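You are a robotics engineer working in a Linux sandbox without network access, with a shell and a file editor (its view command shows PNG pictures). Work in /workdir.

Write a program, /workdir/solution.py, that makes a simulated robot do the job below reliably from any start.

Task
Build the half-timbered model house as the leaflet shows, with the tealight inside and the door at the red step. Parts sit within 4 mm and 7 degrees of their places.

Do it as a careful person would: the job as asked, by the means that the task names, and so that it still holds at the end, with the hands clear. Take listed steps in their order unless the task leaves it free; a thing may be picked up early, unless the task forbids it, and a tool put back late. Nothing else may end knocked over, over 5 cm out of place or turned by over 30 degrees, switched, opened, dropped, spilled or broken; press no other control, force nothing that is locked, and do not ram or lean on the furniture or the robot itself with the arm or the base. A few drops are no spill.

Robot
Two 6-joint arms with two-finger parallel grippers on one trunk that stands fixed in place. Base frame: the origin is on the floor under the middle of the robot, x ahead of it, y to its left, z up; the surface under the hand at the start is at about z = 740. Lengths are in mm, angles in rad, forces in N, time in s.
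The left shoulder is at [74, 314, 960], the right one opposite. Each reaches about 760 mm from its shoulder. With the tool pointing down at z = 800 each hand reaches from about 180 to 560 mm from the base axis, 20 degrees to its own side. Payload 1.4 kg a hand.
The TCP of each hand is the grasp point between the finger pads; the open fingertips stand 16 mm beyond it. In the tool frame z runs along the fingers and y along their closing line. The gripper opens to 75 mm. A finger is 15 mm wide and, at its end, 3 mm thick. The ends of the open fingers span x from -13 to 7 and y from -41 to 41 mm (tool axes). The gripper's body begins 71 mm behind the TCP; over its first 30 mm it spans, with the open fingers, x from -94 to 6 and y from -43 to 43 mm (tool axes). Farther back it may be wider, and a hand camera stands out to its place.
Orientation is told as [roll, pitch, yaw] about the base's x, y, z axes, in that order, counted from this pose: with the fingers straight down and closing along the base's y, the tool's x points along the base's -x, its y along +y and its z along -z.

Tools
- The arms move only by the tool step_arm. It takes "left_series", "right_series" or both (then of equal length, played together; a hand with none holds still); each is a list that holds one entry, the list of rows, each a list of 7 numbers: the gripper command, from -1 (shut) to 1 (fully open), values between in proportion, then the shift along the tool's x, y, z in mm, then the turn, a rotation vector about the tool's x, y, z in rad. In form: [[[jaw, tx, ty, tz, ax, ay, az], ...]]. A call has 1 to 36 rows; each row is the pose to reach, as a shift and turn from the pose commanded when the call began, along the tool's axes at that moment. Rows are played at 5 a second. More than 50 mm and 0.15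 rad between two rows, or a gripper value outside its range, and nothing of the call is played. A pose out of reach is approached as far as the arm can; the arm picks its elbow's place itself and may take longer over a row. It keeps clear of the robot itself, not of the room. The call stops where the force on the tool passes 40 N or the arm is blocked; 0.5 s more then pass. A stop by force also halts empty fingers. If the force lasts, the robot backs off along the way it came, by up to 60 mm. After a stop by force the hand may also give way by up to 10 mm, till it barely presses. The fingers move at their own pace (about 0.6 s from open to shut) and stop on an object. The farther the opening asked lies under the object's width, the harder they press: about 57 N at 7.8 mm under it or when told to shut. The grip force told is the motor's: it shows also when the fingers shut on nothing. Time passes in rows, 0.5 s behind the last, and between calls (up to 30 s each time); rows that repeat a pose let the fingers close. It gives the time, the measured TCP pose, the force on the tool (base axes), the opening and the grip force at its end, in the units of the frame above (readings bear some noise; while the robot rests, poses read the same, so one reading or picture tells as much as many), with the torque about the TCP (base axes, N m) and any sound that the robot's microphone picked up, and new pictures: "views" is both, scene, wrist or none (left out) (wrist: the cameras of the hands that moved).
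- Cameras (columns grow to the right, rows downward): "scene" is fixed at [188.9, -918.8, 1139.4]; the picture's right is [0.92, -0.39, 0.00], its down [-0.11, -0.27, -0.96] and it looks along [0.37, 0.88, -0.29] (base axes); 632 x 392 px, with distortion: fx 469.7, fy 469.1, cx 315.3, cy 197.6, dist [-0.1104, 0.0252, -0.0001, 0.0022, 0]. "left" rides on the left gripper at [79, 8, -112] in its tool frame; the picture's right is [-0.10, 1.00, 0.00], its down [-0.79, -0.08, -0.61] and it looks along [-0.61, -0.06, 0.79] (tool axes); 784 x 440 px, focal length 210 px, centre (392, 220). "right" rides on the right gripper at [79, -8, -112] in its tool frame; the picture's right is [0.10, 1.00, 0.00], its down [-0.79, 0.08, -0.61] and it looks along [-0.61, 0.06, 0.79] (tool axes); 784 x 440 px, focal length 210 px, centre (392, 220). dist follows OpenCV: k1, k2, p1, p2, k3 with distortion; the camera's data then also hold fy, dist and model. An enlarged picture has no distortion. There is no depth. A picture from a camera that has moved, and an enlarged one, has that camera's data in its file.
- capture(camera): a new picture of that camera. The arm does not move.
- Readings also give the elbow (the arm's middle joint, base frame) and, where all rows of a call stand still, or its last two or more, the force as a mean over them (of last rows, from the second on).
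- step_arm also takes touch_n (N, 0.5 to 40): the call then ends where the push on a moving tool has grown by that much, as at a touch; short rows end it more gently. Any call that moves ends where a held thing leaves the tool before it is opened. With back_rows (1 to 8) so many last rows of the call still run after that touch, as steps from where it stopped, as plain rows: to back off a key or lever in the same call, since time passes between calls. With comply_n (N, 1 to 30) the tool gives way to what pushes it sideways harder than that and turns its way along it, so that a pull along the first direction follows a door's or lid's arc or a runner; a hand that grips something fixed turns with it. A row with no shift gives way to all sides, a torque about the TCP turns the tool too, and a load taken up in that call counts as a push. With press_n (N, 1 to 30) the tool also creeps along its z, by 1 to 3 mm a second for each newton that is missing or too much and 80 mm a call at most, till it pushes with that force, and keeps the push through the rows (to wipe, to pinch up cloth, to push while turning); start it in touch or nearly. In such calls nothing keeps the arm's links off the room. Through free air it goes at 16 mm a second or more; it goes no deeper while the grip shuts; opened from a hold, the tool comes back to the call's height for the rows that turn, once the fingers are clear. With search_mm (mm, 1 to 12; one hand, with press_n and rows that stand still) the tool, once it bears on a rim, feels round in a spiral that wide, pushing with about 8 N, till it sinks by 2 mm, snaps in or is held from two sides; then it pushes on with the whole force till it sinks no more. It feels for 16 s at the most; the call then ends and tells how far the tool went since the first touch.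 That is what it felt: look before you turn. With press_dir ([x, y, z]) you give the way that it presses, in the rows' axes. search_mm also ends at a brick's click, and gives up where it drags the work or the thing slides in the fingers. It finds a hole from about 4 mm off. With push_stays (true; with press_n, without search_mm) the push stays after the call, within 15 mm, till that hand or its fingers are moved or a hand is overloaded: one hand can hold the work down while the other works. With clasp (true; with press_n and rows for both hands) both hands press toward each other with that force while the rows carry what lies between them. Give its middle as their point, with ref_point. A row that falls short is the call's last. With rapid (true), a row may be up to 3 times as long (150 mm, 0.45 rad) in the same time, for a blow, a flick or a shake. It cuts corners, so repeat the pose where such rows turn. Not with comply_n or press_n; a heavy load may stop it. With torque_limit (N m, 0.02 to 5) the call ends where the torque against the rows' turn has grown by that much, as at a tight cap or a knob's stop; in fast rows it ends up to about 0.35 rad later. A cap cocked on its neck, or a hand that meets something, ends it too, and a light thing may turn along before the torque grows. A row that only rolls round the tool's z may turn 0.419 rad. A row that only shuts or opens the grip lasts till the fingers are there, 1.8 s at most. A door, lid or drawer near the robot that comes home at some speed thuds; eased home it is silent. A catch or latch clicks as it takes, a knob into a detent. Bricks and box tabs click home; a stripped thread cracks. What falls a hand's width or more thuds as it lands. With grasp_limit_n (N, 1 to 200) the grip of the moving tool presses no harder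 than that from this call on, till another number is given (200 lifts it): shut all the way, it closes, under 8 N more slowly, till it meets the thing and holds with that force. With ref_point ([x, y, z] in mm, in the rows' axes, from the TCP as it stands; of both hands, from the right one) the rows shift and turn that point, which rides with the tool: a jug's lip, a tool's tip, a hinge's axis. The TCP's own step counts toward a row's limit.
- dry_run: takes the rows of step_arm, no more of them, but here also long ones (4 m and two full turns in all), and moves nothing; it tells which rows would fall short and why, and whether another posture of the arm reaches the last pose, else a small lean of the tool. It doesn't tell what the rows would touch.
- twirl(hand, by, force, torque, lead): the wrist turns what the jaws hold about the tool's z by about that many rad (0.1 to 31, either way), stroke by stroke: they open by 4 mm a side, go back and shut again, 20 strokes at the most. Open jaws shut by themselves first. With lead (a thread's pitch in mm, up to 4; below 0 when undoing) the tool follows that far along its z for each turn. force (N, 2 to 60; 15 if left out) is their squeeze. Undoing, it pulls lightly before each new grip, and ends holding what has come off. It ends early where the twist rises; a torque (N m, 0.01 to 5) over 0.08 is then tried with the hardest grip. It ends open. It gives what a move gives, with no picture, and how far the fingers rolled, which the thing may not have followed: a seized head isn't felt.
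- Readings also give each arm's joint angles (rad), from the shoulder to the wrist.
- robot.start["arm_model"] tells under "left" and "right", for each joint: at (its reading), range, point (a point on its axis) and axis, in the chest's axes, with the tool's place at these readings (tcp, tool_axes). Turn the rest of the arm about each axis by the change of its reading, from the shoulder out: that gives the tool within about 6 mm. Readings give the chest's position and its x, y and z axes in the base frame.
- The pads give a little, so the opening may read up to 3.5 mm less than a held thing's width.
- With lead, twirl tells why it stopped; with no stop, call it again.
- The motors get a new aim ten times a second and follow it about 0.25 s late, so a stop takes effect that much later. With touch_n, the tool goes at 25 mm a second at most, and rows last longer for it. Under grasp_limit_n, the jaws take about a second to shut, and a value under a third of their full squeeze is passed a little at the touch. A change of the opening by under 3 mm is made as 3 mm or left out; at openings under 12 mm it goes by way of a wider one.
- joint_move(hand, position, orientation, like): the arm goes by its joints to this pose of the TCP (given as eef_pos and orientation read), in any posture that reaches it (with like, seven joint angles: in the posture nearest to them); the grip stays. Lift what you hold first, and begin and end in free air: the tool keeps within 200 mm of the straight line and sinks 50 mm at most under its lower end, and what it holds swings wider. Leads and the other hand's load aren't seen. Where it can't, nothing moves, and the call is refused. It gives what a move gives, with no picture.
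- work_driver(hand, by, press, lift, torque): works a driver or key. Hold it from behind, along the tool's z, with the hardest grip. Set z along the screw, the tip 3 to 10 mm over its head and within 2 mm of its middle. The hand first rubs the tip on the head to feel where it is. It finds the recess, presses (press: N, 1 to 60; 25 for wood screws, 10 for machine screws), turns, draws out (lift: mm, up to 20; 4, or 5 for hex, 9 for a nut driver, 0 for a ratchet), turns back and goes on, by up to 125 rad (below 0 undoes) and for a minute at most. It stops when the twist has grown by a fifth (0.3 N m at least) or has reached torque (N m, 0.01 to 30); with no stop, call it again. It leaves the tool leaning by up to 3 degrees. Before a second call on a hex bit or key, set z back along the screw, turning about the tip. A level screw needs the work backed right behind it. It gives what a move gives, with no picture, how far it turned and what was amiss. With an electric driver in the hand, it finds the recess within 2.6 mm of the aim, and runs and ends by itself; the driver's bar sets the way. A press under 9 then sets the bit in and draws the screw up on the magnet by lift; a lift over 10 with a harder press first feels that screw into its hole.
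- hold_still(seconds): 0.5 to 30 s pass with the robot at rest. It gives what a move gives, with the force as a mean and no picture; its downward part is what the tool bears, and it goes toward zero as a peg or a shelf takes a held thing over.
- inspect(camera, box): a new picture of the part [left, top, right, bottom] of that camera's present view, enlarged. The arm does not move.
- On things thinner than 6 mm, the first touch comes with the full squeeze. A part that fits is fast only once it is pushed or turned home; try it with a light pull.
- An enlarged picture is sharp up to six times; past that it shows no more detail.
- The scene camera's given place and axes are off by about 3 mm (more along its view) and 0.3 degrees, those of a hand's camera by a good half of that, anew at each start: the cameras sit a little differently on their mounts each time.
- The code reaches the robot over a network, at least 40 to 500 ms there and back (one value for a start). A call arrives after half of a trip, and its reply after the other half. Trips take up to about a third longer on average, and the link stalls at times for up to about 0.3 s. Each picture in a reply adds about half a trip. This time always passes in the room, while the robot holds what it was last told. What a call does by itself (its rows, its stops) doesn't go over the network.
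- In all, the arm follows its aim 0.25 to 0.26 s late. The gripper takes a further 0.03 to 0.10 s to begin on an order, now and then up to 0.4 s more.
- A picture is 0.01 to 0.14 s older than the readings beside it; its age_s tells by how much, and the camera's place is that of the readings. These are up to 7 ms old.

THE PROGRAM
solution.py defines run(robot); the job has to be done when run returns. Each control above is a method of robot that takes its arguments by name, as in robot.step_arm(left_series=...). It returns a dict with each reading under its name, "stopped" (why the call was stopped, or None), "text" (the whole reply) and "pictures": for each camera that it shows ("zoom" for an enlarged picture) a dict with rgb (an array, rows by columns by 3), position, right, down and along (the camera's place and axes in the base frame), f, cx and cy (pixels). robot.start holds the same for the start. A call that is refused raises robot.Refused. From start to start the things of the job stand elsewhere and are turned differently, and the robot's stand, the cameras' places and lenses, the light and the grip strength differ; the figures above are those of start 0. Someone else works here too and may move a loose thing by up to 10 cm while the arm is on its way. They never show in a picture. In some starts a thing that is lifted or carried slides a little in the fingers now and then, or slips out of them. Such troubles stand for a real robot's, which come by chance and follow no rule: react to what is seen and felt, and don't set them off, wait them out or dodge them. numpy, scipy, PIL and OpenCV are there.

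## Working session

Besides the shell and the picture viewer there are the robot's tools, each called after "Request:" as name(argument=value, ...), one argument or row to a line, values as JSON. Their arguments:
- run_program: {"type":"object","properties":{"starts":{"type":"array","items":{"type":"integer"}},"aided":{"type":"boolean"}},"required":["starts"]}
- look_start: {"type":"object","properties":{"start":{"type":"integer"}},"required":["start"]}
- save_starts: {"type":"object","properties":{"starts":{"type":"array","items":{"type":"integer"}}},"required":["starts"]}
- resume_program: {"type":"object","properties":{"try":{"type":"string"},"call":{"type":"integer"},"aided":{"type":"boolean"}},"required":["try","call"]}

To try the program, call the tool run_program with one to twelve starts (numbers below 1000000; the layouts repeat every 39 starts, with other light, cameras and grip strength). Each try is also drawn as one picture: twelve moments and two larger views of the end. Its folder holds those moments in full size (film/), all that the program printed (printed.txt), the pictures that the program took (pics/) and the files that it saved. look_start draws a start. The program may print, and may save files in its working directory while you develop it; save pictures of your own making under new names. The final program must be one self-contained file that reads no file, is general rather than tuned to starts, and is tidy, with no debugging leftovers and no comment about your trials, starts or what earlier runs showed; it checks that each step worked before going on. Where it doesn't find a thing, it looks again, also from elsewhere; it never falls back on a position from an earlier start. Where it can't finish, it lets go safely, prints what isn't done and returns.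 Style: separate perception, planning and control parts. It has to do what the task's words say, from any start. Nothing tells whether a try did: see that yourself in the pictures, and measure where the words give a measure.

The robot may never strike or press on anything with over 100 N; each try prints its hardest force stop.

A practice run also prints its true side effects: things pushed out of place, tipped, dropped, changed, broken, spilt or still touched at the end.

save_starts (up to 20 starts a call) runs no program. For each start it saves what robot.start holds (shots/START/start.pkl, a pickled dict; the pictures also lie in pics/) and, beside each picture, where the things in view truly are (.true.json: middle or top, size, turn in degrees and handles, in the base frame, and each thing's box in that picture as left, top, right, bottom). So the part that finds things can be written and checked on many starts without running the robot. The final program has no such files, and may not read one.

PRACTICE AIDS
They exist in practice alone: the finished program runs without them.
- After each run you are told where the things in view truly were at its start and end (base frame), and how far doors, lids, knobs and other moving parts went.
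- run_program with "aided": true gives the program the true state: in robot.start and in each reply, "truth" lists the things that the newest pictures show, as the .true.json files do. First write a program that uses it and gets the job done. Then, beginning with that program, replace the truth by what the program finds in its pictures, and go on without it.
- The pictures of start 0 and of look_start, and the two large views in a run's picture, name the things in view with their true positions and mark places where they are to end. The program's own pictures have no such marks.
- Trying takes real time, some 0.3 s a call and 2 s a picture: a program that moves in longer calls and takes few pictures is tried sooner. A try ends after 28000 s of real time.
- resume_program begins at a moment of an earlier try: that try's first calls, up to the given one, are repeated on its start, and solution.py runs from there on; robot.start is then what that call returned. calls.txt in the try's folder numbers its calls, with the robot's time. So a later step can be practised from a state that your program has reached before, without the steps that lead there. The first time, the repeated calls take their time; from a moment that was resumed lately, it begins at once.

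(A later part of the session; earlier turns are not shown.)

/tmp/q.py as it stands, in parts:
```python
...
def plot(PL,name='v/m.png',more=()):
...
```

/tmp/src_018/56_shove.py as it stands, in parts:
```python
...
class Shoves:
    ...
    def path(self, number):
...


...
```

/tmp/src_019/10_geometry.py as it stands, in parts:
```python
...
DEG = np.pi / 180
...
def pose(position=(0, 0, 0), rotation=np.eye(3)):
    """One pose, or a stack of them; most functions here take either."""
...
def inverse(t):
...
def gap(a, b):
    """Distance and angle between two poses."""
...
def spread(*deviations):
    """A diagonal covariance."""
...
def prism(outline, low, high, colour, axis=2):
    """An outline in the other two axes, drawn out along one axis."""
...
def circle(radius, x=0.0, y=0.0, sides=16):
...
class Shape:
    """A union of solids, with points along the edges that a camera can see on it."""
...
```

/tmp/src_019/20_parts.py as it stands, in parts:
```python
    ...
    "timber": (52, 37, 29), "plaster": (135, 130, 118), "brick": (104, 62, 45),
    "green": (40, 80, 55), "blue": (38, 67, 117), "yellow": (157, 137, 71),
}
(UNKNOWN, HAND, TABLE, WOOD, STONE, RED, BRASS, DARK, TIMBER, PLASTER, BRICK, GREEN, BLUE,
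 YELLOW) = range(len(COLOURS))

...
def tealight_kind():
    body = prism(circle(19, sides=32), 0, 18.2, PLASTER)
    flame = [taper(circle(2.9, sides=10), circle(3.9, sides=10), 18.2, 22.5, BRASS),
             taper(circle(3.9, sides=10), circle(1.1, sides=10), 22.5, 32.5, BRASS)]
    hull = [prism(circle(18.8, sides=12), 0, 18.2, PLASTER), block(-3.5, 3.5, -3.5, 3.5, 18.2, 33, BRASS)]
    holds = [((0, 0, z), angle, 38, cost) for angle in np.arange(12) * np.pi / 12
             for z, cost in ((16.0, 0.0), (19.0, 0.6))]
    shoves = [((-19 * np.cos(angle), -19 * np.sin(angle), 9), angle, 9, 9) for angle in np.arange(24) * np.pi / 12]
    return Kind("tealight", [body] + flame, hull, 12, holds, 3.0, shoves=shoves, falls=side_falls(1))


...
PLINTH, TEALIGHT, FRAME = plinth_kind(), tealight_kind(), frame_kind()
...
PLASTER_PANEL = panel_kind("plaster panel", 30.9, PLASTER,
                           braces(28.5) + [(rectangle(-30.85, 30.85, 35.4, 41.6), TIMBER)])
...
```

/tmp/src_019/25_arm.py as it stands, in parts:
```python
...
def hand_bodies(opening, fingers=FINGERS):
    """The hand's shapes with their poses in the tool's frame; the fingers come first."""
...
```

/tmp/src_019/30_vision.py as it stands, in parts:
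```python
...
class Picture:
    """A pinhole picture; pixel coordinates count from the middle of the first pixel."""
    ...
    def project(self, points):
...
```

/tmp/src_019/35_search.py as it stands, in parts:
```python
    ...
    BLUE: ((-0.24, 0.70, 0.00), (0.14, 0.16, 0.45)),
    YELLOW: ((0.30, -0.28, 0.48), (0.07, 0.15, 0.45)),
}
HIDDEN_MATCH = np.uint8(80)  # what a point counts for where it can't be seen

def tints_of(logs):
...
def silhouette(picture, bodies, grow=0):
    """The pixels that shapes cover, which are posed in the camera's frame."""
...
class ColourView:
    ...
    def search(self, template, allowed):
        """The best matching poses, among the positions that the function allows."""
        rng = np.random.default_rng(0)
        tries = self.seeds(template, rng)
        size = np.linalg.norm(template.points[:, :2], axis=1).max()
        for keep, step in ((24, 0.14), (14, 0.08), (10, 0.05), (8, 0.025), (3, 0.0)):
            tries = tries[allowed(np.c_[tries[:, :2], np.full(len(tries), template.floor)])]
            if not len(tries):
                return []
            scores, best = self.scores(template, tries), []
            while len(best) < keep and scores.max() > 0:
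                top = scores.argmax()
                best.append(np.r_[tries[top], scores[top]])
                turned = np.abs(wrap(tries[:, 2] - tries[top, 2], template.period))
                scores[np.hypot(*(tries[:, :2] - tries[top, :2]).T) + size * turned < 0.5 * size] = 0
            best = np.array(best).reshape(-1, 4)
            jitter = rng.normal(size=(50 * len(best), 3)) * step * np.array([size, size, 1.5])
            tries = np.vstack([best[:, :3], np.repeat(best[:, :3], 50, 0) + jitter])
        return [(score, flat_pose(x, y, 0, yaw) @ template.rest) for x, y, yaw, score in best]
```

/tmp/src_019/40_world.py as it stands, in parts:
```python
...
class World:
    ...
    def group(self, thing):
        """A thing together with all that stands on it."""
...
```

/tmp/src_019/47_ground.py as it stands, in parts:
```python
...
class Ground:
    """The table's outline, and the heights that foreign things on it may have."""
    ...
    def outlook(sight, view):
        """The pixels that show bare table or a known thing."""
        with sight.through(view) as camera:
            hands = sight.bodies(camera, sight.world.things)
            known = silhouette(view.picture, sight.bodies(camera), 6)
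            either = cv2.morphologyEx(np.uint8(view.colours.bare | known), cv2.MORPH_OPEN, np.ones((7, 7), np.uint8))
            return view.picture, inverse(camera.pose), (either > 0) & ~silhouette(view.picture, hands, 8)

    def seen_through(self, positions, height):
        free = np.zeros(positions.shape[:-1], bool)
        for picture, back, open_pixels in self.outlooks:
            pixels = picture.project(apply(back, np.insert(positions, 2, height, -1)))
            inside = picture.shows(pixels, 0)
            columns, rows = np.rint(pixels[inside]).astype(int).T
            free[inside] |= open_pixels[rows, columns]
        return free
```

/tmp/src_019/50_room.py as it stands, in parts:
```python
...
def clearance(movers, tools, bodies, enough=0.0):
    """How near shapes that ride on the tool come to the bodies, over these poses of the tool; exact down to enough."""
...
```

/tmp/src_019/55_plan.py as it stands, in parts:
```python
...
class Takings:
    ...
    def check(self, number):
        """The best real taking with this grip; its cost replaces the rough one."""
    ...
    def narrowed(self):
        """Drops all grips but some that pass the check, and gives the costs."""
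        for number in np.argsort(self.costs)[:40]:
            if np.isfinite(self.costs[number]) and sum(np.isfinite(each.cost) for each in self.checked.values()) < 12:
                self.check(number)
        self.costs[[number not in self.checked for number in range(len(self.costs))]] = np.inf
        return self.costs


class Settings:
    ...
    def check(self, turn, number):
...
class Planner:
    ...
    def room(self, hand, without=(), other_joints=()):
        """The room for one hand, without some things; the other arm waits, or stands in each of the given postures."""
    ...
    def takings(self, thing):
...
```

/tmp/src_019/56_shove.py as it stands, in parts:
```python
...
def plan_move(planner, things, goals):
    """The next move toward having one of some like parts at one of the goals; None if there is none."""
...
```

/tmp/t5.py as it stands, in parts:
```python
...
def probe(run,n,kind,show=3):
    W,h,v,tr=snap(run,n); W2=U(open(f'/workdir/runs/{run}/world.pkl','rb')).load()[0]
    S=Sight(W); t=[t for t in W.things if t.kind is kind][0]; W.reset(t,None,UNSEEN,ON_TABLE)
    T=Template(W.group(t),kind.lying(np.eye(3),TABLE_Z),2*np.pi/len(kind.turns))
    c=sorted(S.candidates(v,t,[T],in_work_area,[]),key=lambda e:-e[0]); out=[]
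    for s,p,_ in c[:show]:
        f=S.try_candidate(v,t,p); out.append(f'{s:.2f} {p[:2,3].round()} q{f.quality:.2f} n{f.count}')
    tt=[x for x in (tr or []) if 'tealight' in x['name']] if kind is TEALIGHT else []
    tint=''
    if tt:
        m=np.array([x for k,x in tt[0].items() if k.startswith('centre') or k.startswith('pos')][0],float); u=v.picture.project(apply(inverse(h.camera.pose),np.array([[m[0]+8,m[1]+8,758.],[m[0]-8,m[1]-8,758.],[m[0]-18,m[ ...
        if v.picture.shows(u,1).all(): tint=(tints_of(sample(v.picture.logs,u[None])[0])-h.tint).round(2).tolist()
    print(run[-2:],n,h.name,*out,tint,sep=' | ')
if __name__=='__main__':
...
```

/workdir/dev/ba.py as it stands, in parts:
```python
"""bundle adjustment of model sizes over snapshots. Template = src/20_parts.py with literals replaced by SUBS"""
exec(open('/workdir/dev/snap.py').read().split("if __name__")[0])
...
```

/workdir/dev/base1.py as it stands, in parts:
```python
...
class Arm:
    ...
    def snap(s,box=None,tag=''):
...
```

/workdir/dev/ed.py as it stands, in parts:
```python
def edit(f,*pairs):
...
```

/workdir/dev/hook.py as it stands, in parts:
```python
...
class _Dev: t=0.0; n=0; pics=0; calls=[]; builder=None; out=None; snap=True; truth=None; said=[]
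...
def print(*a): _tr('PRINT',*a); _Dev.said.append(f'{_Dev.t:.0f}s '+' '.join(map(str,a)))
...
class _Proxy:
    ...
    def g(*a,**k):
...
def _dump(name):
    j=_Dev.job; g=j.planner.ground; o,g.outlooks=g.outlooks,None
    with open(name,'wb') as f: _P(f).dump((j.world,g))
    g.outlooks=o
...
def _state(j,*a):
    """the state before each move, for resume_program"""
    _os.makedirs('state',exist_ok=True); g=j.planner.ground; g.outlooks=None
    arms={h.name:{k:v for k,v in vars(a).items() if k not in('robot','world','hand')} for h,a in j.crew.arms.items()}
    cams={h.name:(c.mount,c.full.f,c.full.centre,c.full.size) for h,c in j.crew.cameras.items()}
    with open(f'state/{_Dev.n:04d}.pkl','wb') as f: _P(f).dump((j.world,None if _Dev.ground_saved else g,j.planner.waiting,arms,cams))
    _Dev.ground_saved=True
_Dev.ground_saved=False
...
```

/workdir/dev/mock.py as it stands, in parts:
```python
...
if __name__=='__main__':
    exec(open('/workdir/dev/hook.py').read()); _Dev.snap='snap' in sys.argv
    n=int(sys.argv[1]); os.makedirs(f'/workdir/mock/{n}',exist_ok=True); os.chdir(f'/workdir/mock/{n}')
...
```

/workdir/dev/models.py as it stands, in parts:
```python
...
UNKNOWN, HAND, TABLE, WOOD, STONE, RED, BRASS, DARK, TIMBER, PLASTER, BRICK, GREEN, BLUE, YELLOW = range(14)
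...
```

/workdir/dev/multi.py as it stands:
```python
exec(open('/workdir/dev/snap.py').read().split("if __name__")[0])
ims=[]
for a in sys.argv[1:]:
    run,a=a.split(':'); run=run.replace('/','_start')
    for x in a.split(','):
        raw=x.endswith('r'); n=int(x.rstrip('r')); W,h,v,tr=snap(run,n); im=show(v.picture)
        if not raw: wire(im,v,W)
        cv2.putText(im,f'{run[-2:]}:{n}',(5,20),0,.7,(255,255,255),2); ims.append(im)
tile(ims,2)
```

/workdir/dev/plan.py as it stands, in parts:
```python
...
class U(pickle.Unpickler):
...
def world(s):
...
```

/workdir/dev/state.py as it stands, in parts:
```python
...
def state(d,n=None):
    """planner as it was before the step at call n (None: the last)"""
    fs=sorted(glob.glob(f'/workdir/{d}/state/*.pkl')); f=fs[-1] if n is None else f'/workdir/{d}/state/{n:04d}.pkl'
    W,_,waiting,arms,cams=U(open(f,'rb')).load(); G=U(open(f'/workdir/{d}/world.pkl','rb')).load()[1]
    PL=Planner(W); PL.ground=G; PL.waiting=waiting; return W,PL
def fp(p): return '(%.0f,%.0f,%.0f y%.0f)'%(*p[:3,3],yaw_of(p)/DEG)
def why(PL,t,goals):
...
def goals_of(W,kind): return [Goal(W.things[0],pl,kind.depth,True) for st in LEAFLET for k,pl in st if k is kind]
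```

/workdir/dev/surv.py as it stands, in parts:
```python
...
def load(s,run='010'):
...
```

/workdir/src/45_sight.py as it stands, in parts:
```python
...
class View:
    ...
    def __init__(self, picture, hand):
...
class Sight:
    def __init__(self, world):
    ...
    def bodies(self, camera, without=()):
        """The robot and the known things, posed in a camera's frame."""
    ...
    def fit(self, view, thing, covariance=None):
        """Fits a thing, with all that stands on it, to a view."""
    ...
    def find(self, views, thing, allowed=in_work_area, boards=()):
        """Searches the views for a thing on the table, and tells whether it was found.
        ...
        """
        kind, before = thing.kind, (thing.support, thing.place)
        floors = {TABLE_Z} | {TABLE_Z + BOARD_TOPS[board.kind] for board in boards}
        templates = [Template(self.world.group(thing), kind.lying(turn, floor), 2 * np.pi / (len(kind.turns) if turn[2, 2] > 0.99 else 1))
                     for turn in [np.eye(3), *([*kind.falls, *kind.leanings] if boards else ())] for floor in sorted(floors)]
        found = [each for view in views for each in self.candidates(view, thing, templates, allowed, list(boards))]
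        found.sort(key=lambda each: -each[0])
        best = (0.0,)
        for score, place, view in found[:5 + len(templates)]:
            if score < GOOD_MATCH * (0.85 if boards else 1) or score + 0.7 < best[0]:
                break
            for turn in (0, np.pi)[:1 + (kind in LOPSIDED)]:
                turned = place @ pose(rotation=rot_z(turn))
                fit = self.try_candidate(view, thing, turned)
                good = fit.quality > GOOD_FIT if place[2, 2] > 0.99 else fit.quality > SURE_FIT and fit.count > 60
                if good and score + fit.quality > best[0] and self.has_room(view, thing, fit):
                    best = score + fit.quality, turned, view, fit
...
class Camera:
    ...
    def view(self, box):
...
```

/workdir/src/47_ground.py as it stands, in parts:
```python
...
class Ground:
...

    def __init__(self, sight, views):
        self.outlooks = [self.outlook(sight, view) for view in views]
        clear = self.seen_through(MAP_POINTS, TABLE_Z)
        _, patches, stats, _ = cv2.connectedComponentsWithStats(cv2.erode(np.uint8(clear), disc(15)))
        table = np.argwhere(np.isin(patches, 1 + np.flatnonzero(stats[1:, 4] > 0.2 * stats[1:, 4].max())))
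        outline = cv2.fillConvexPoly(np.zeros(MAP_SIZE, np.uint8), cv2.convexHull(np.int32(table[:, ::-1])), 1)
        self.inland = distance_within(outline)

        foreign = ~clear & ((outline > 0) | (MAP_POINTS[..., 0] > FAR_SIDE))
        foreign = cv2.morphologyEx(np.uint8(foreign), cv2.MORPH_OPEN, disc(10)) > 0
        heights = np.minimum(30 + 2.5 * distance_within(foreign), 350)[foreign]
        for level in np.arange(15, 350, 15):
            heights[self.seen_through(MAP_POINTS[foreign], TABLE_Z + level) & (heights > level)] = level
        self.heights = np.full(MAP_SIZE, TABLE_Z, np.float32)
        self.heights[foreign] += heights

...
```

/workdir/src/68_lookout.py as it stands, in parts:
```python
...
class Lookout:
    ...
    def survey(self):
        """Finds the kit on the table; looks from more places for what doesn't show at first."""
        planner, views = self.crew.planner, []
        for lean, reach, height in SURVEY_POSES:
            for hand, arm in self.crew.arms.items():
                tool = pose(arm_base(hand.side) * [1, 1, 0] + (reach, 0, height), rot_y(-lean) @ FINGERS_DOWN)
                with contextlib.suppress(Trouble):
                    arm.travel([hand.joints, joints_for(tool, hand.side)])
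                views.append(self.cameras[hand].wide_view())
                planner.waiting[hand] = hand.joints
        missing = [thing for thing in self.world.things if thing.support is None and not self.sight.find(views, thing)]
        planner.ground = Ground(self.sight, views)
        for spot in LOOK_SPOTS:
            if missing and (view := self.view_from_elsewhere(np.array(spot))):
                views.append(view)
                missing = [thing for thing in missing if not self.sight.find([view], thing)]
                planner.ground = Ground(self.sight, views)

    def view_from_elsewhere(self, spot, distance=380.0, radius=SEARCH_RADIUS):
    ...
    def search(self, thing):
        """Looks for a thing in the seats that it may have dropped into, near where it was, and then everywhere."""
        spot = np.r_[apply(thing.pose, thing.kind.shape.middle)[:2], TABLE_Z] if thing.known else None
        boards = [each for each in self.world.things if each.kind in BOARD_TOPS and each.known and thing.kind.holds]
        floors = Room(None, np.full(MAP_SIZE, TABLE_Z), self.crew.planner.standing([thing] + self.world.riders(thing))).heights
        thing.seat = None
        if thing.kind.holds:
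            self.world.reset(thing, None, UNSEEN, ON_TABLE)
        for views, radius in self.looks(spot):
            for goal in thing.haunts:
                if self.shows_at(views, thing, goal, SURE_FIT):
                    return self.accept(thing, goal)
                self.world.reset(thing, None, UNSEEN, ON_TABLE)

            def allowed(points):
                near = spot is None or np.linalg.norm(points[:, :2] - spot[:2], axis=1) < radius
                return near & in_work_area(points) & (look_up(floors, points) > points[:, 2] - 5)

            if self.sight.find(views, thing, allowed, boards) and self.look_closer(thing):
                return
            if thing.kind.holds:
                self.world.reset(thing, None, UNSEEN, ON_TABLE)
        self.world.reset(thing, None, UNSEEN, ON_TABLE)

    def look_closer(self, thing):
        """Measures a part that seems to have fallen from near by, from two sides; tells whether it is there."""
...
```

```bash
cd /workdir && python3 - <<'E'
exec(open('/workdir/dev/state.py').read())
for run,n,pts in (('019_start71',17,[(10,150),(30,350),(140,350),(105,215),(120,200),(95,200)]),('019_start71',8,[(150,400),(280,302),(400,410),(600,420),(480,192),(197,286),(208,285)])):
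    W,h,v,tr=snap(run,n); T=tints_of(v.picture.logs)-h.tint
    print([(p,np.median(T[p[1]-2:p[1]+3,p[0]-2:p[0]+3].reshape(-1,3),0).astype(float).round(2).tolist()) for p in pts])
# tealight tints over many close views
import re
R=[]
for s in (43,65,70,80,81,84,85,86,52,59,74):
    run=f'019_start{s}'; L=open(f'runs/{run}/trace.txt').read().split('\n')
    ns=[int(re.search(r' c(\d+)',l).group(1)) for l in L if 'fit tealight' in l][:3:2]
    for n in ns:
        W,h,v,tr=snap(run,n); t=[t for t in W.things if t.kind is TEALIGHT][0]; S=Sight(W); f=S.fit(v,t,spread([4]*3,[.02]*3))
        m=silhouette(v.picture,[(Shape([t.kind.shape.solids[0]]),f.place)])&~silhouette(v.picture,S.bodies(h.camera,[t]),2); m=cv2.erode(np.uint8(m),np.ones((5,5)))>0
        if m.sum()>50: T=(tints_of(v.picture.logs)-h.tint)[m]; print(s,n,np.percentile(T,[15,50,85],0).T.astype(float).round(2).tolist())
E
```

```text
[((10, 150), [0.17, 0.16, 0.41]), ((30, 350), [0.29, 0.07, -0.08]), ((140, 350), [0.19, 0.16, 0.19]), ((105, 215), [0.33, -0.14, 0.11]), ((120, 200), [0.2, 0.06, 0.26]), ((95, 200), [0.23, 0.05, 0.39])]
[((150, 400), [0.18, 0.16, 0.39]), ((280, 302), [0.18, 0.16, 0.47]), ((400, 410), [0.2, 0.14, 0.59]), ((600, 420), [0.18, 0.19, -0.45]), ((480, 192), [0.19, 0.17, 0.59]), ((197, 286), [0.21, 0.06, 0.43]), ((208, 285), [0.21, 0.05, 0.15])]
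65 143 [[0.2, 0.21, 0.22], [0.05, 0.07, 0.08], [0.16, 0.63, 0.69]]
65 145 [[0.2, 0.21, 0.22], [0.04, 0.07, 0.08], [0.17, 0.61, 0.72]]
80 45 [[0.19, 0.2, 0.21], [0.06, 0.07, 0.09], [0.05, 0.39, 0.64]]
80 47 [[0.18, 0.2, 0.21], [0.06, 0.07, 0.09], [0.03, 0.33, 0.54]]
81 45 [[0.18, 0.19, 0.21], [0.07, 0.08, 0.1], [0.17, 0.43, 0.66]]
81 47 [[0.18, 0.19, 0.2], [0.08, 0.08, 0.1], [0.16, 0.39, 0.57]]
84 62 [[0.18, 0.2, 0.22], [0.04, 0.06, 0.08], [-0.02, 0.36, 0.62]]
84 64 [[0.18, 0.2, 0.22], [0.04, 0.06, 0.08], [-0.2, 0.17, 0.48]]
85 95 [[0.17, 0.19, 0.21], [0.06, 0.09, 0.1], [-0.07, 0.28, 0.78]]
85 97 [[0.18, 0.21, 0.35], [0.07, 0.09, 0.1], [-0.27, 0.02, 0.56]]
86 30 [[0.18, 0.19, 0.21], [0.06, 0.08, 0.09], [-0.04, 0.25, 0.64]]
86 32 [[0.18, 0.19, 0.21], [0.06, 0.08, 0.09], [0.12, 0.29, 0.59]]
52 29 [[0.18, 0.2, 0.21], [0.05, 0.07, 0.08], [0.21, 0.6, 0.65]]
52 31 [[0.18, 0.2, 0.21], [0.05, 0.07, 0.07], [0.06, 0.37, 0.45]]
59 95 [[0.19, 0.21, 0.22], [0.03, 0.06, 0.07], [-0.21, 0.44, 0.69]]
59 97 [[0.18, 0.19, 0.23], [0.03, 0.06, 0.07], [-0.28, 0.29, 0.45]]
74 29 [[0.19, 0.2, 0.21], [0.06, 0.08, 0.09], [0.06, 0.34, 0.67]]
74 31 [[0.19, 0.2, 0.21], [0.06, 0.08, 0.09], [-0.02, 0.23, 0.48]]
```

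```bash
cd /workdir && python3 - <<'E'
exec(open('dev/ed.py').read())
edit('src/20_parts.py',('''"yellow": (157, 137, 71),
}''','''"yellow": (157, 137, 71), "wax": (135, 129, 111),
}'''),(""" YELLOW) = range""",""" YELLOW, WAX) = range"""),("body = prism(circle(19, sides=32), 0, 18.2, PLASTER)","body = prism(circle(19, sides=32), 0, 18.2, WAX)"),("prism(circle(18.8, sides=12), 0, 18.2, PLASTER)","prism(circle(18.8, sides=12), 0, 18.2, WAX)"))
edit('src/35_search.py',("""(0.07, 0.15, 0.45)),
""","""(0.07, 0.15, 0.45)),
    WAX: ((0.20, 0.07, 0.38), (0.045, 0.04, 0.50)),
"""),("(8, 0.025), (3, 0.0)","(8, 0.025), (6, 0.0)"))
edit('src/45_sight.py',("found[:5 + len(templates)]","found[:10 + len(templates)]"))
edit('src/47_ground.py',("""    def __init__(self, sight, views):
        self.outlooks = [self.outlook(sight, view) for view in views]
""","""    def __init__(self, sight, views):
        self.outlooks, self.inland, self.heights = [], None, None
        self.add(sight, views)

    def add(self, sight, views):
        self.outlooks += [self.outlook(sight, view) for view in views]
"""))
edit('src/68_lookout.py',("""                views.append(view)
                missing = [thing for thing in missing if not self.sight.find([view], thing)]
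                planner.ground = Ground(self.sight, views)
""","""                missing = [thing for thing in missing if not self.sight.find([view], thing)]
                planner.ground.add(self.sight, [view])
"""),("""            if self.sight.find(views, thing, allowed, boards) and self.look_closer(thing):
                return
""","""            if self.sight.find(views, thing, allowed, boards) and self.look_closer(thing):
                return self.crew.planner.ground.add(self.sight, views)
"""))
edit('dev/hook.py',("g=j.planner.ground; g.outlooks=None\n","g=j.planner.ground; o,g.outlooks=g.outlooks,[]\n"),("None if _Dev.ground_saved else g,j.planner.waiting,arms,cams))\n    _Dev.ground_saved=True","g if _Dev.ground_saved!=len(o) else None,j.planner.waiting,arms,cams))\n    _Dev.ground_saved=len(o); g.outlooks=o"),("o,g.outlooks=g.outlooks,None","o,g.outlooks=g.outlooks,[]"))
edit('dev/state.py',("G=U(open(f'/workdir/{d}/world.pkl','rb')).load()[1]\n","G=next(g for x in fs[::-1] if x<=f and (g:=U(open(x,'rb')).load()[1])); G.outlooks=[]\n"))
E
./build.sh dev/hook.py; sed -i 's/,tint,sep/,sep/' /tmp/t5.py; python3 /tmp/t5.py 2>&1 | tail -n 28; sed -n 1,36p src/30_vision.py
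```

```text
71 | 8 | left | 0.76 [786. -72.] q0.88 n54 | 0.70 [781. -68.] q0.88 n52 | 0.59 [771. -62.] q0.91 n53
71 | 10 | right | 0.74 [736. -53.] q0.85 n44 | 0.63 [744. -49.] q0.87 n43 | 0.61 [731. -58.] q0.86 n48
71 | 17 | left | 0.77 [759. -47.] q0.85 n79 | 0.64 [765. -46.] q0.84 n82 | 0.63 [752. -48.] q0.85 n81
43 | 8 | left | 0.49 [674. 600.] q0.22 n70
43 | 10 | right | 0.67 [663. 121.] q0.91 n51
65 | 8 | left | 0.74 [691. 178.] q0.80 n61
65 | 10 | right | 0.68 [692. 172.] q0.86 n47
70 | 8 | left | 0.77 [774.  32.] q0.87 n55
70 | 10 | right | 0.67 [742.  45.] q0.86 n55
80 | 8 | left | 0.84 [700. 206.] q0.88 n62
80 | 10 | right | 0.76 [682. 208.] q0.81 n64
81 | 8 | left | 0.75 [692.  81.] q0.86 n60
81 | 10 | right | 0.68 [680.  66.] q0.81 n63
84 | 8 | left | 0.74 [679.   6.] q0.89 n53
84 | 10 | right | 0.75 [711.  14.] q0.81 n61
85 | 8 | left | 0.79 [704. -51.] q0.89 n63
85 | 10 | right | 0.74 [703.  -6.] q0.81 n62
86 | 8 | left | 0.74 [669.  -7.] q0.78 n66
86 | 10 | right | 0.70 [654.  13.] q0.82 n65
52 | 8 | left | 0.80 [592. 121.] q0.82 n74
52 | 10 | right | 0.72 [586. 128.] q0.86 n62
59 | 8 | left | 0.81 [669. -82.] q0.88 n67
59 | 10 | right | 0.78 [667. -57.] q0.80 n64
74 | 8 | left | 0.75 [634. 197.] q0.90 n57
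74 | 10 | right | 0.66 [642. 174.] q0.86 n50
# ======================================================================
# Perception: fitting a known shape to the edges in a picture
# ======================================================================

LOG_COLOURS = np.log(np.array(list(COLOURS.values()), float) + 10)


class Picture:
    """A pinhole picture; pixel coordinates count from the middle of the first pixel."""

    def __init__(self, data):
        self.rgb = np.ascontiguousarray(data["rgb"])
        self.f = float(data["f"])
        self.centre = np.array([data["cx"], data["cy"]]) - 0.5
        self.size = np.array(self.rgb.shape[1::-1])
        axes = np.c_[data["right"], data["down"], data["along"]]
        self.told = pose(data["position"], Rotation.from_matrix(axes).as_matrix())
        self.light = cv2.GaussianBlur(self.rgb.astype(np.float32) + 10, (0, 0), 0.7)
        self.logs = np.log(self.light)

    def project(self, points):
        return self.f * points[..., :2] / np.maximum(points[..., 2:], 1e-3) + self.centre

    def rays(self, pixels):
        return np.c_[(pixels - self.centre) / self.f, np.ones(len(pixels))]

    def shows(self, pixels, margin=3):
        u, v = pixels[..., 0], pixels[..., 1]
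        return (u > margin) & (v > margin) & (u < self.size[0] - 1 - margin) & (v < self.size[1] - 1 - margin)


def sample(image, pixels):
    grid = np.ascontiguousarray(pixels, np.float32)
    return cv2.remap(image, grid, None, cv2.INTER_LINEAR, borderMode=cv2.BORDER_REPLICATE)
```

```bash
cd /workdir && python3 - <<'E'
exec(open('dev/ed.py').read())
edit('src/30_vision.py',('''class Picture:
    """A pinhole picture; pixel coordinates count from the middle of the first pixel."""

    def __init__(self, data):
        self.rgb = np.ascontiguousarray(data["rgb"])
        self.f = float(data["f"])
        self.centre = np.array([data["cx"], data["cy"]]) - 0.5
        self.size = np.array(self.rgb.shape[1::-1])
        axes = np.c_[data["right"], data["down"], data["along"]]
        self.told = pose(data["position"], Rotation.from_matrix(axes).as_matrix())
        self.light = cv2.GaussianBlur(self.rgb.astype(np.float32) + 10, (0, 0), 0.7)
        self.logs = np.log(self.light)
''','''class Lens:
    """A pinhole camera; pixel coordinates count from the middle of the first pixel."""

    def __init__(self, f, centre, size):
        self.f, self.centre, self.size = f, centre, size
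'''),('''def sample(image''','''class Picture(Lens):
    def __init__(self, data):
        self.rgb = np.ascontiguousarray(data["rgb"])
        super().__init__(float(data["f"]), np.array([data["cx"], data["cy"]]) - 0.5, np.array(self.rgb.shape[1::-1]))
        axes = np.c_[data["right"], data["down"], data["along"]]
        self.told = pose(data["position"], Rotation.from_matrix(axes).as_matrix())
        self.light = cv2.GaussianBlur(self.rgb.astype(np.float32) + 10, (0, 0), 0.7)
        self.logs = np.log(self.light)


def sample(image'''))
edit('src/47_ground.py',("""            return view.picture, inverse(camera.pose),""","""            lens = Lens(view.picture.f, view.picture.centre, view.picture.size)
            return lens, inverse(camera.pose),"""),("""for picture, back, open_pixels in self.outlooks:
            pixels = picture.project(""","""for lens, back, open_pixels in self.outlooks:
            pixels = lens.project("""),("inside = picture.shows","inside = lens.shows"))
E
./build.sh dev/hook.py; grep -E "SHOVE|TAKE|SET|PRINT|SEARCH|FOUND|STOPPED|SOUND|DONE" runs/019_start86/trace.txt | cut -c1-150 | uniq -f2 | tail -n 14;  grep -E "SHOVE|TAKE|SET|PRINT|SEARCH|FOUND|STOPPED|SOUND|SURVEY" runs/019_start59/trace.txt | cut -c1-330 | uniq -f2 | grep -v -E "post |panel " | head -n 50
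```

```text
 349.2 c179 TAKE wall post left (492,377,756 y-103) cost 0.2 lean 10 slack 0 grip [0.0 0.0 60.0] cpu 68
 364.2 c186 SET wall post (337,-83,765 y-175) cost 0.1 lean 10 
 396.8 c205 DONE wall post [0.1 -0.1 0.1][0.1 -0.2 -0.3]
 396.8 c205 TAKE plaster panel left (458,278,744 y-82) cost 0.3 lean 20 slack 0 grip [0.0 0.0 62.0] cpu 75
 415.0 c213 SET plaster panel (293,4,765 y5) cost 0.3 lean 20 
 458.7 c238 DONE plaster panel [0.2 1.1 0.1][0.9 -0.1 -0.5]
 458.7 c238 TAKE plaster panel left (473,172,744 y-82) cost 0.3 lean 20 slack 0 grip [0.0 0.0 62.0] cpu 84
 476.2 c246 SET plaster panel (367,11,764 y5) cost 0.2 lean 19 
 478.1 c247 STOPPED stopped in row 6 (left hand): the held thing left the tool; the commanded pose is now the measured one
 478.1 c247 PRINT Setback: the left arm stopped: stopped in row 6 (left hand): the held thing left the tool; the commanded pose is now the measured on
 478.1 c247 SEARCH plaster panel (433,194,864 y-66)
 489.8 c254 FOUND plaster panel (464,179,757 y-83) up [-0.0 0.6 0.8]
 489.8 c254 PRINT Setback: there is no way to build the plaster panel in.
 522.8 c255 PRINT Not built in: plaster panel, brick panel, brick panel, window panel, door panel, timber frame, gable, gable, ridge beam, roof half, 
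  10.8 c10  SHOVE plinth right (500,-83,740 y-93) -> (460,-88,740 y-95) lean 10
  53.5 c26  SHOVED (462,-90,740 y-97) off [2 -1] -2
  53.5 c26  SHOVE plinth right (462,-90,740 y-97) -> (395,-78,740 y-80) lean 10
  89.3 c43  SHOVED (407,-82,740 y-83) off [12 -4] -3
  89.3 c43  SHOVE plinth right (407,-82,740 y-83) -> (375,-9,740 y-73) lean 0
 119.5 c59  SHOVED (381,-3,740 y-71) off [6 7] 2
 119.5 c59  SHOVE plinth right (381,-3,740 y-71) -> (368,24,740 y-80) lean 0
 150.9 c75  SHOVED (370,17,741 y-78) off [2 -7] 2
 150.9 c75  SHOVE plinth right (370,17,741 y-78) -> (353,50,741 y-73) lean 0
 184.1 c92  SHOVED (361,45,741 y-73) off [8 -5] 0
 184.1 c92  TAKE tealight right (628,-71,740 y-20) cost 1.3 lean 40 slack 0 grip [0.0 0.0 19.0] cpu 58
 208.1 c100 SET tealight (362,45,765 y-13) cost 1.1 lean 40 
 869.8 c472 TAKE timber frame right (346,-282,740 y-168) cost 0.1 lean 10 slack 0 grip [0.0 0.0 11.5] cpu 157
 889.2 c480 SET timber frame (370,42,843 y-73) cost 0.1 lean 10 
 914.1 c495 TAKE gable right (471,-433,740 y-100) cost 0.2 lean 10 slack 0 grip [0.0 0.0 50.0] cpu 165
 930.2 c502 SET gable (392,-29,858 y-73) cost 0.2 lean 10 
 953.8 c516 TAKE gable right (522,-536,740 y-62) cost 0.3 lean 20 slack 0 grip [0.0 0.0 50.0] cpu 172
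 971.9 c524 SET gable (348,114,858 y-73) cost 0.3 lean 20 
 995.5 c537 TAKE ridge beam right (690,-163,746 y-23) cost 1.1 lean 50 slack 0 grip [0.0 0.0 12.0] cpu 180
1013.7 c545 SET ridge beam (370,43,924 y107) cost 0.4 lean 50 
1048.0 c563 TAKE roof half right (687,-334,745 y-86) cost 1.0 lean 40 slack 0 grip [0.0 -4.7 19.0] cpu 191
1069.7 c572 STOPPED stopped in row 5 (right hand): the held thing left the tool; the commanded pose is now the measured one
1071.8 c574 PRINT Setback: the right arm stopped: stopped in row 5 (right hand): the held thing left the tool; the commanded pose is now the measured one.
1071.8 c574 SEARCH roof half (692,-336,777 y-87)
1071.8 c576 FOUND roof half (683,-335,745 y-86) up [-0.0 -0.0 1.0]
1071.8 c576 TAKE roof half right (683,-335,745 y-86) cost 1.0 lean 40 slack 0 grip [0.0 -4.7 19.0] cpu 195
1088.3 c584 SET roof half (459,-220,745 y-73) cost 0.1 lean 40 REST
1101.1 c591 TAKE roof half right (461,-219,745 y-73) cost 0.1 lean 10 slack 0 grip [0.0 -4.7 16.5] cpu 197
1116.0 c599 SET roof half (332,32,900 y-73) cost 0.2 lean 35 
1141.0 c613 SHOVE roof half left (699,156,745 y-99) -> (692,240,745 y-95) lean 51
1190.1 c630 SHOVED (673,227,745 y-80) off [-19 -13] 15
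1190.1 c630 SHOVE roof half left (673,227,745 y-80) -> (668,306,745 y-70) lean 40
1234.3 c646 SHOVED (657,305,745 y-69) off [-12 -1] 1
1234.3 c646 SHOVE roof half left (657,305,745 y-69) -> (646,389,745 y-73) lean 30
1274.5 c661 SHOVED (658,386,746 y-82) off [12 -3] -9
1274.5 c661 SHOVE roof half left (658,386,746 y-82) -> (616,361,746 y-58) lean 40
1319.2 c677 SHOVED (626,346,746 y-40) off [10 -15] 18
1319.2 c677 PRINT Setback: there is no way to build the roof half in.
1319.2 c677 TAKE roof half left (626,346,746 y-40) cost 3.5 lean 20 slack 15 grip [0.0 -4.7 16.5] cpu 301
1340.8 c679 PRINT Setback: the roof half isn't where it was.
1340.8 c679 SEARCH roof half (626,346,746 y-40)
1340.8 c681 FOUND roof half (656,372,745 y-40) up [-0.0 0.0 1.0]
1340.8 c681 SHOVE roof half left (656,372,745 y-40) -> (632,388,745 y-49) lean 40
1385.8 c698 SHOVED (656,391,745 y-59) off [25 3] -10
1385.8 c698 SHOVE roof half left (656,391,745 y-59) -> (608,385,745 y-84) lean 46
1428.3 c714 SHOVED (628,400,745 y-98) off [20 14] -15
1428.3 c714 PRINT Setback: there is no way to build the roof half in.
1462.4 c715 PRINT Not built in: roof half, chimney.
```

```bash
cd /workdir && python3 dev/multi.py 019/86:249,251,252,254 2>&1 | tail -n 2; ls runs/019_start86/snap | tail -n 5; cat > /tmp/t6.py <<'E'
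exec(open('/workdir/dev/state.py').read())
W,PL=state('runs/019_start86',254); t=[t for t in W.things if t.kind is PLASTER_PANEL and not t.built][0]
R=W.things[1]; print(R.kind.name, (inverse(R.pose)@t.pose).round(2))
why(PL,t,[])
E
python3 /tmp/t6.py
```

```text
0242.pkl
0248.pkl
0249.pkl
0252.pkl
0254.pkl
panel rack [[ 1.    0.01 -0.   45.11]
 [-0.01  0.83 -0.56 -7.11]
 [-0.01  0.56  0.83 17.12]
 [ 0.    0.    0.    1.  ]]
plaster panel (464,179,757 y-83) left rough 428 approach 33 good []
plaster panel (464,179,757 y-83) right rough 163 approach 37 good []
```

View /workdir/v/m.png

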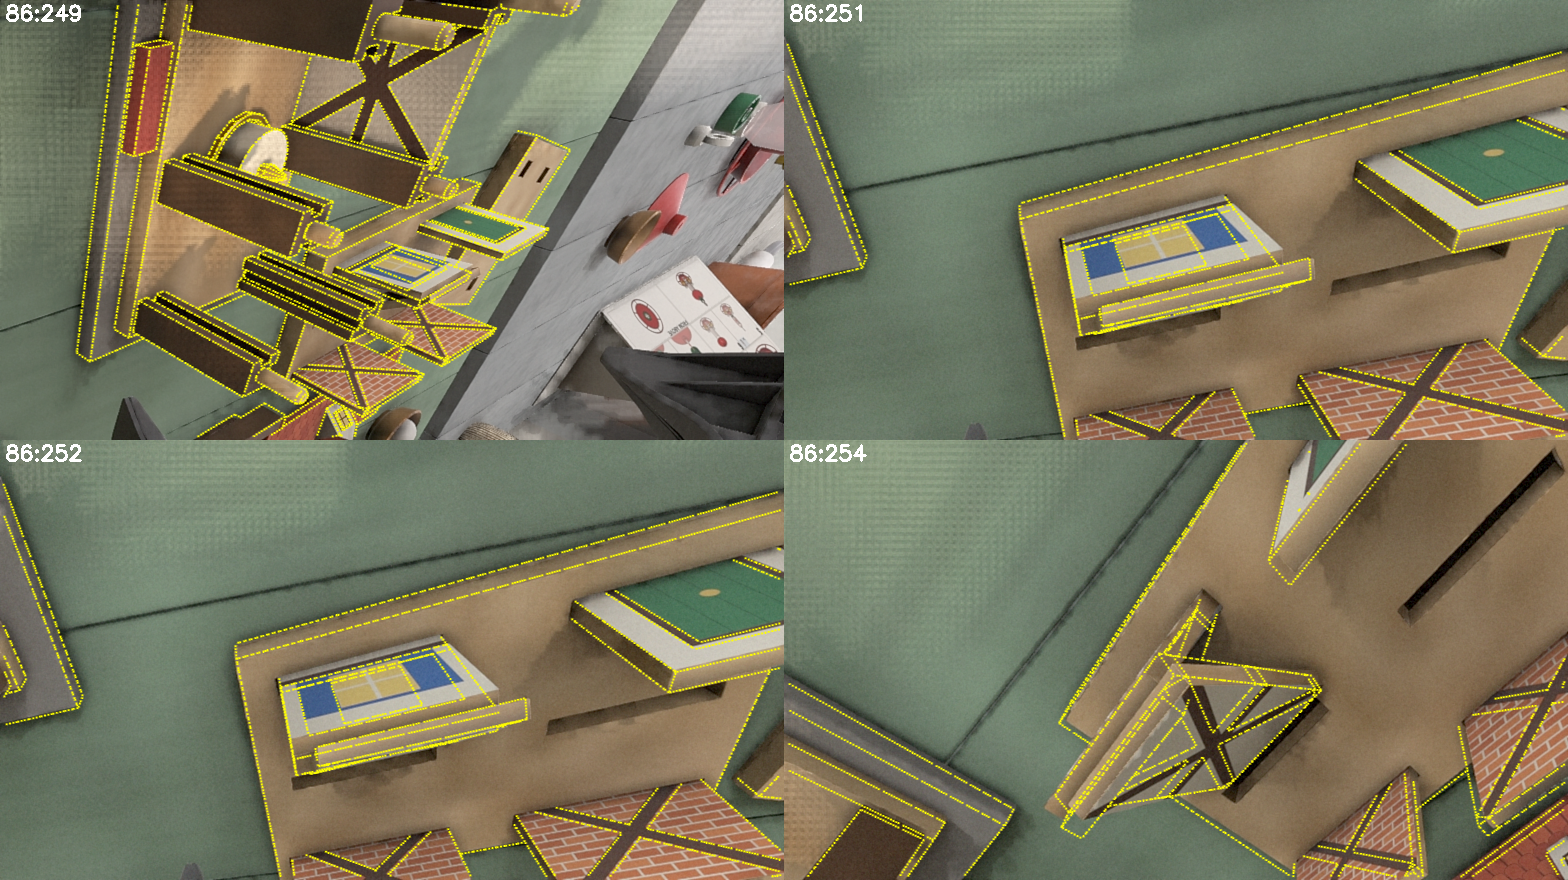

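```bash
cd /workdir && grep -n -E "PAD|FINGERS\b|def hand_bodies|PALM|CAMERA_MOUNT" src/25_arm.py; sed -n '/^def finger/,/^def link_balls/p' src/25_arm.py | head -n 40; cat > /tmp/t6.py <<'E'
exec(open('/workdir/dev/state.py').read())
W,PL=state('runs/019_start86',254); t=[t for t in W.things if t.kind is PLASTER_PANEL and not t.built][0]
for tk in PL.takings(t):
    G=tk.grips; room=tk.room; ok=np.flatnonzero(np.isfinite(tk.costs)); ok=ok[np.argsort(tk.costs[ok])]; n=0
    for rank,k in enumerate(ok):
        T=tk.check(k)
        if np.isfinite(T.approach.cost):
            tool=t.pose@T.station; mv=hand_bodies(T.width)
            if n<6 or np.isfinite(T.cost) and n%4==0: print(room.hand.name,rank,G.pads[k],G.widths[k],'lean %.0f slack %.0f'%(np.arccos(-tool[2,2])/DEG,gap(T.grip,T.station)[1]/DEG),'appr %.1f cost %.1f'%(T.approach.cost,T.cost),'closed %.1f'%clearance(mv[:2],tool[None],room.bodies,-9))
            n+=1
E
python3 /tmp/t6.py
```

```text
10:PAD = 8.0  # from the TCP to the middle of the part of the fingers that grips
82:FINGERS = {sign: finger_shape(sign) for sign in (-1, 1)}
84:PALM = Shape([block(-96, 10, -48, 48, -92, -62, HAND), prism(circle(30, -44, 0, 8), -167, -92, HAND),
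86:CAMERA_MOUNT = Shape([block(72, 102, -23, 23, -138, -106, HAND), block(-20, 72, -15, 15, -133, -117, HAND)])
91:def hand_bodies(opening, fingers=FINGERS):
93:    return [(fingers[s], pose((0, s * opening / 2, 0))) for s in (-1, 1)] + [(PALM, np.eye(4)), (CAMERA_MOUNT, np.eye(4))]
def finger_shape(sign, grow=0.0):
    sections = [(16 + grow, -7, 7, 3), (0, -17, 7.5, 6.5), (-27, -41, 9, 13), (-48, -76, 10, 21), (-62, -96, 10, 25)]
    outlines = [rectangle(x0 - grow, x1 + grow, -sign * grow, sign * (thick + grow)) for _, x0, x1, thick in sections]
    return Shape([taper(outlines[k + 1], outlines[k], sections[k + 1][0], sections[k][0], HAND)
                  for k in range(len(sections) - 1)])


FINGERS = {sign: finger_shape(sign) for sign in (-1, 1)}
FINGER_SHADES = {sign: finger_shape(sign, 1.5) for sign in (-1, 1)}
PALM = Shape([block(-96, 10, -48, 48, -92, -62, HAND), prism(circle(30, -44, 0, 8), -167, -92, HAND),
              block(-92, -68, -25, 25, -122, -92, HAND)])
CAMERA_MOUNT = Shape([block(72, 102, -23, 23, -138, -106, HAND), block(-20, 72, -15, 15, -133, -117, HAND)])
LINK_BALL = Shape([prism(circle(45, sides=8), -45, 45, HAND)])
STAND = Shape([block(-100, 166, -435, 435, 795, 850, HAND)])


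def hand_bodies(opening, fingers=FINGERS):
    """The hand's shapes with their poses in the tool's frame; the fingers come first."""
    return [(fingers[s], pose((0, s * opening / 2, 0))) for s in (-1, 1)] + [(PALM, np.eye(4)), (CAMERA_MOUNT, np.eye(4))]


def link_balls(points):
left 15 [ 0.  0. 69.] 6.0 lean 34 slack 0 appr 0.5 cost inf closed -2.7
left 17 [ 0.  0. 69.] 6.0 lean 35 slack 0 appr 0.6 cost inf closed -2.8
left 24 [ 0.  0. 69.] 6.0 lean 36 slack 0 appr 0.6 cost inf closed -2.9
left 29 [-8.  0. 69.] 6.0 lean 34 slack 0 appr 0.5 cost inf closed -2.8
left 30 [ 8.  0. 69.] 6.0 lean 35 slack 0 appr 0.6 cost inf closed -2.9
left 31 [ 8.  0. 69.] 6.0 lean 34 slack 0 appr 0.5 cost inf closed -2.6
left 208 [ 0.   8.5 44. ] 61.8 lean 14 slack 0 appr 1.0 cost 5.1 closed 2.4
left 259 [ 0.   8.5 64. ] 61.8 lean 16 slack 15 appr 0.2 cost 7.2 closed 5.8
left 381 [ 0.   8.5 64. ] 61.8 lean 14 slack 45 appr 0.1 cost 9.5 closed 4.7
left 391 [ 0.   8.5 64. ] 61.8 lean 26 slack 45 appr 0.5 cost 10.9 closed 5.6
left 397 [ 0.  -8.5 44. ] 61.8 lean 4 slack 45 appr 0.2 cost 10.0 closed 3.8
left 410 [ 0.  -8.5 44. ] 61.8 lean 11 slack 45 appr 0.2 cost 10.8 closed 4.4
left 415 [ 0.   8.5 64. ] 61.8 lean 31 slack 45 appr 1.3 cost 13.1 closed 2.9
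left 422 [ 0.  -8.5 44. ] 61.8 lean 21 slack 45 appr 0.1 cost 11.5 closed 5.9
right 8 [ 0.  0. 62.] 6.0 lean 54 slack 15 appr 0.2 cost inf closed -2.6
right 9 [ 8.  0. 62.] 6.0 lean 51 slack 15 appr 0.1 cost inf closed -2.9
right 10 [-8.  0. 62.] 6.0 lean 54 slack 15 appr 0.2 cost inf closed -2.7
right 11 [15.  0. 62.] 6.0 lean 51 slack 15 appr 0.1 cost inf closed -3.0
right 12 [ 8.  0. 62.] 6.0 lean 54 slack 15 appr 0.5 cost inf closed -2.7
right 13 [ 0.  0. 62.] 6.0 lean 58 slack 15 appr 0.6 cost inf closed -2.4
```

```bash
cd /workdir && python3 - <<'E'
exec(open('dev/ed.py').read())
edit('src/55_plan.py',("for number in np.argsort(self.costs)[:40]:","for number in np.argsort(self.costs)[:40 if self.place[2, 2] > 0.99 else 400]:"))
E
./build.sh dev/hook.py; cat > /tmp/t6.py <<'E'
exec(open('/workdir/dev/state.py').read())
def chain_plan(W,PL,t):
    kind=t.kind; goals=[g for g in goals_of(W,kind) if not any(o.built and o.kind is kind and gap(o.seat.place,g.place)[0]<1 for o in W.things)]; t0=time.time()
    for k in range(7):
        tr=plan_move(PL,[t],goals)
        if tr is None: print(' NONE'); break
        if isinstance(tr,Shove): tr.thing.place=tr.thing.place@tr.path[-1]; print('shove',tr.thing.kind.name,tr.hand.name,fp(tr.thing.pose),'%.1f'%tr.cost); continue
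        if not isinstance(tr,Transfer): print(type(tr).__name__); break
        g=tr.setting.goal; print(tr.thing.kind.name,tr.taking.hand.name,'%.1f+%.1f'%(tr.taking.cost,tr.setting.cost),'w',tr.taking.width,'->','FINAL' if g.final else 'rack' if g.support else 'up' if g.pose[2,2]>.9 else 'lie',fp(g.pose),'%.0fs'%(time.time()-t0))
        tr.thing.support,tr.thing.place=g.support,g.place
        if g.final: break
if __name__=='__main__':
    W,PL=state('runs/019_start86',254); chain_plan(W,PL,[t for t in W.things if t.kind is PLASTER_PANEL and not t.built][0])
E
python3 /tmp/t6.py; cat > /tmp/t7.py <<'E'
exec(open('/workdir/dev/q.py').read()); exec(open('/workdir/dev/state.py').read())
ims=[plot(state('runs/019_start59',n)[1])[100:800,100:900] for n in (613,714)]
cv2.imwrite('/workdir/v/m.png',np.hstack(ims))
E
python3 /tmp/t7.py
```

```text
plaster panel left 3.8+0.1 w 61.8 -> up (222,162,740 y-100) 19s
plaster panel right 0.5+0.2 w 6.0 -> FINAL (367,12,764 y-175) 19s
```

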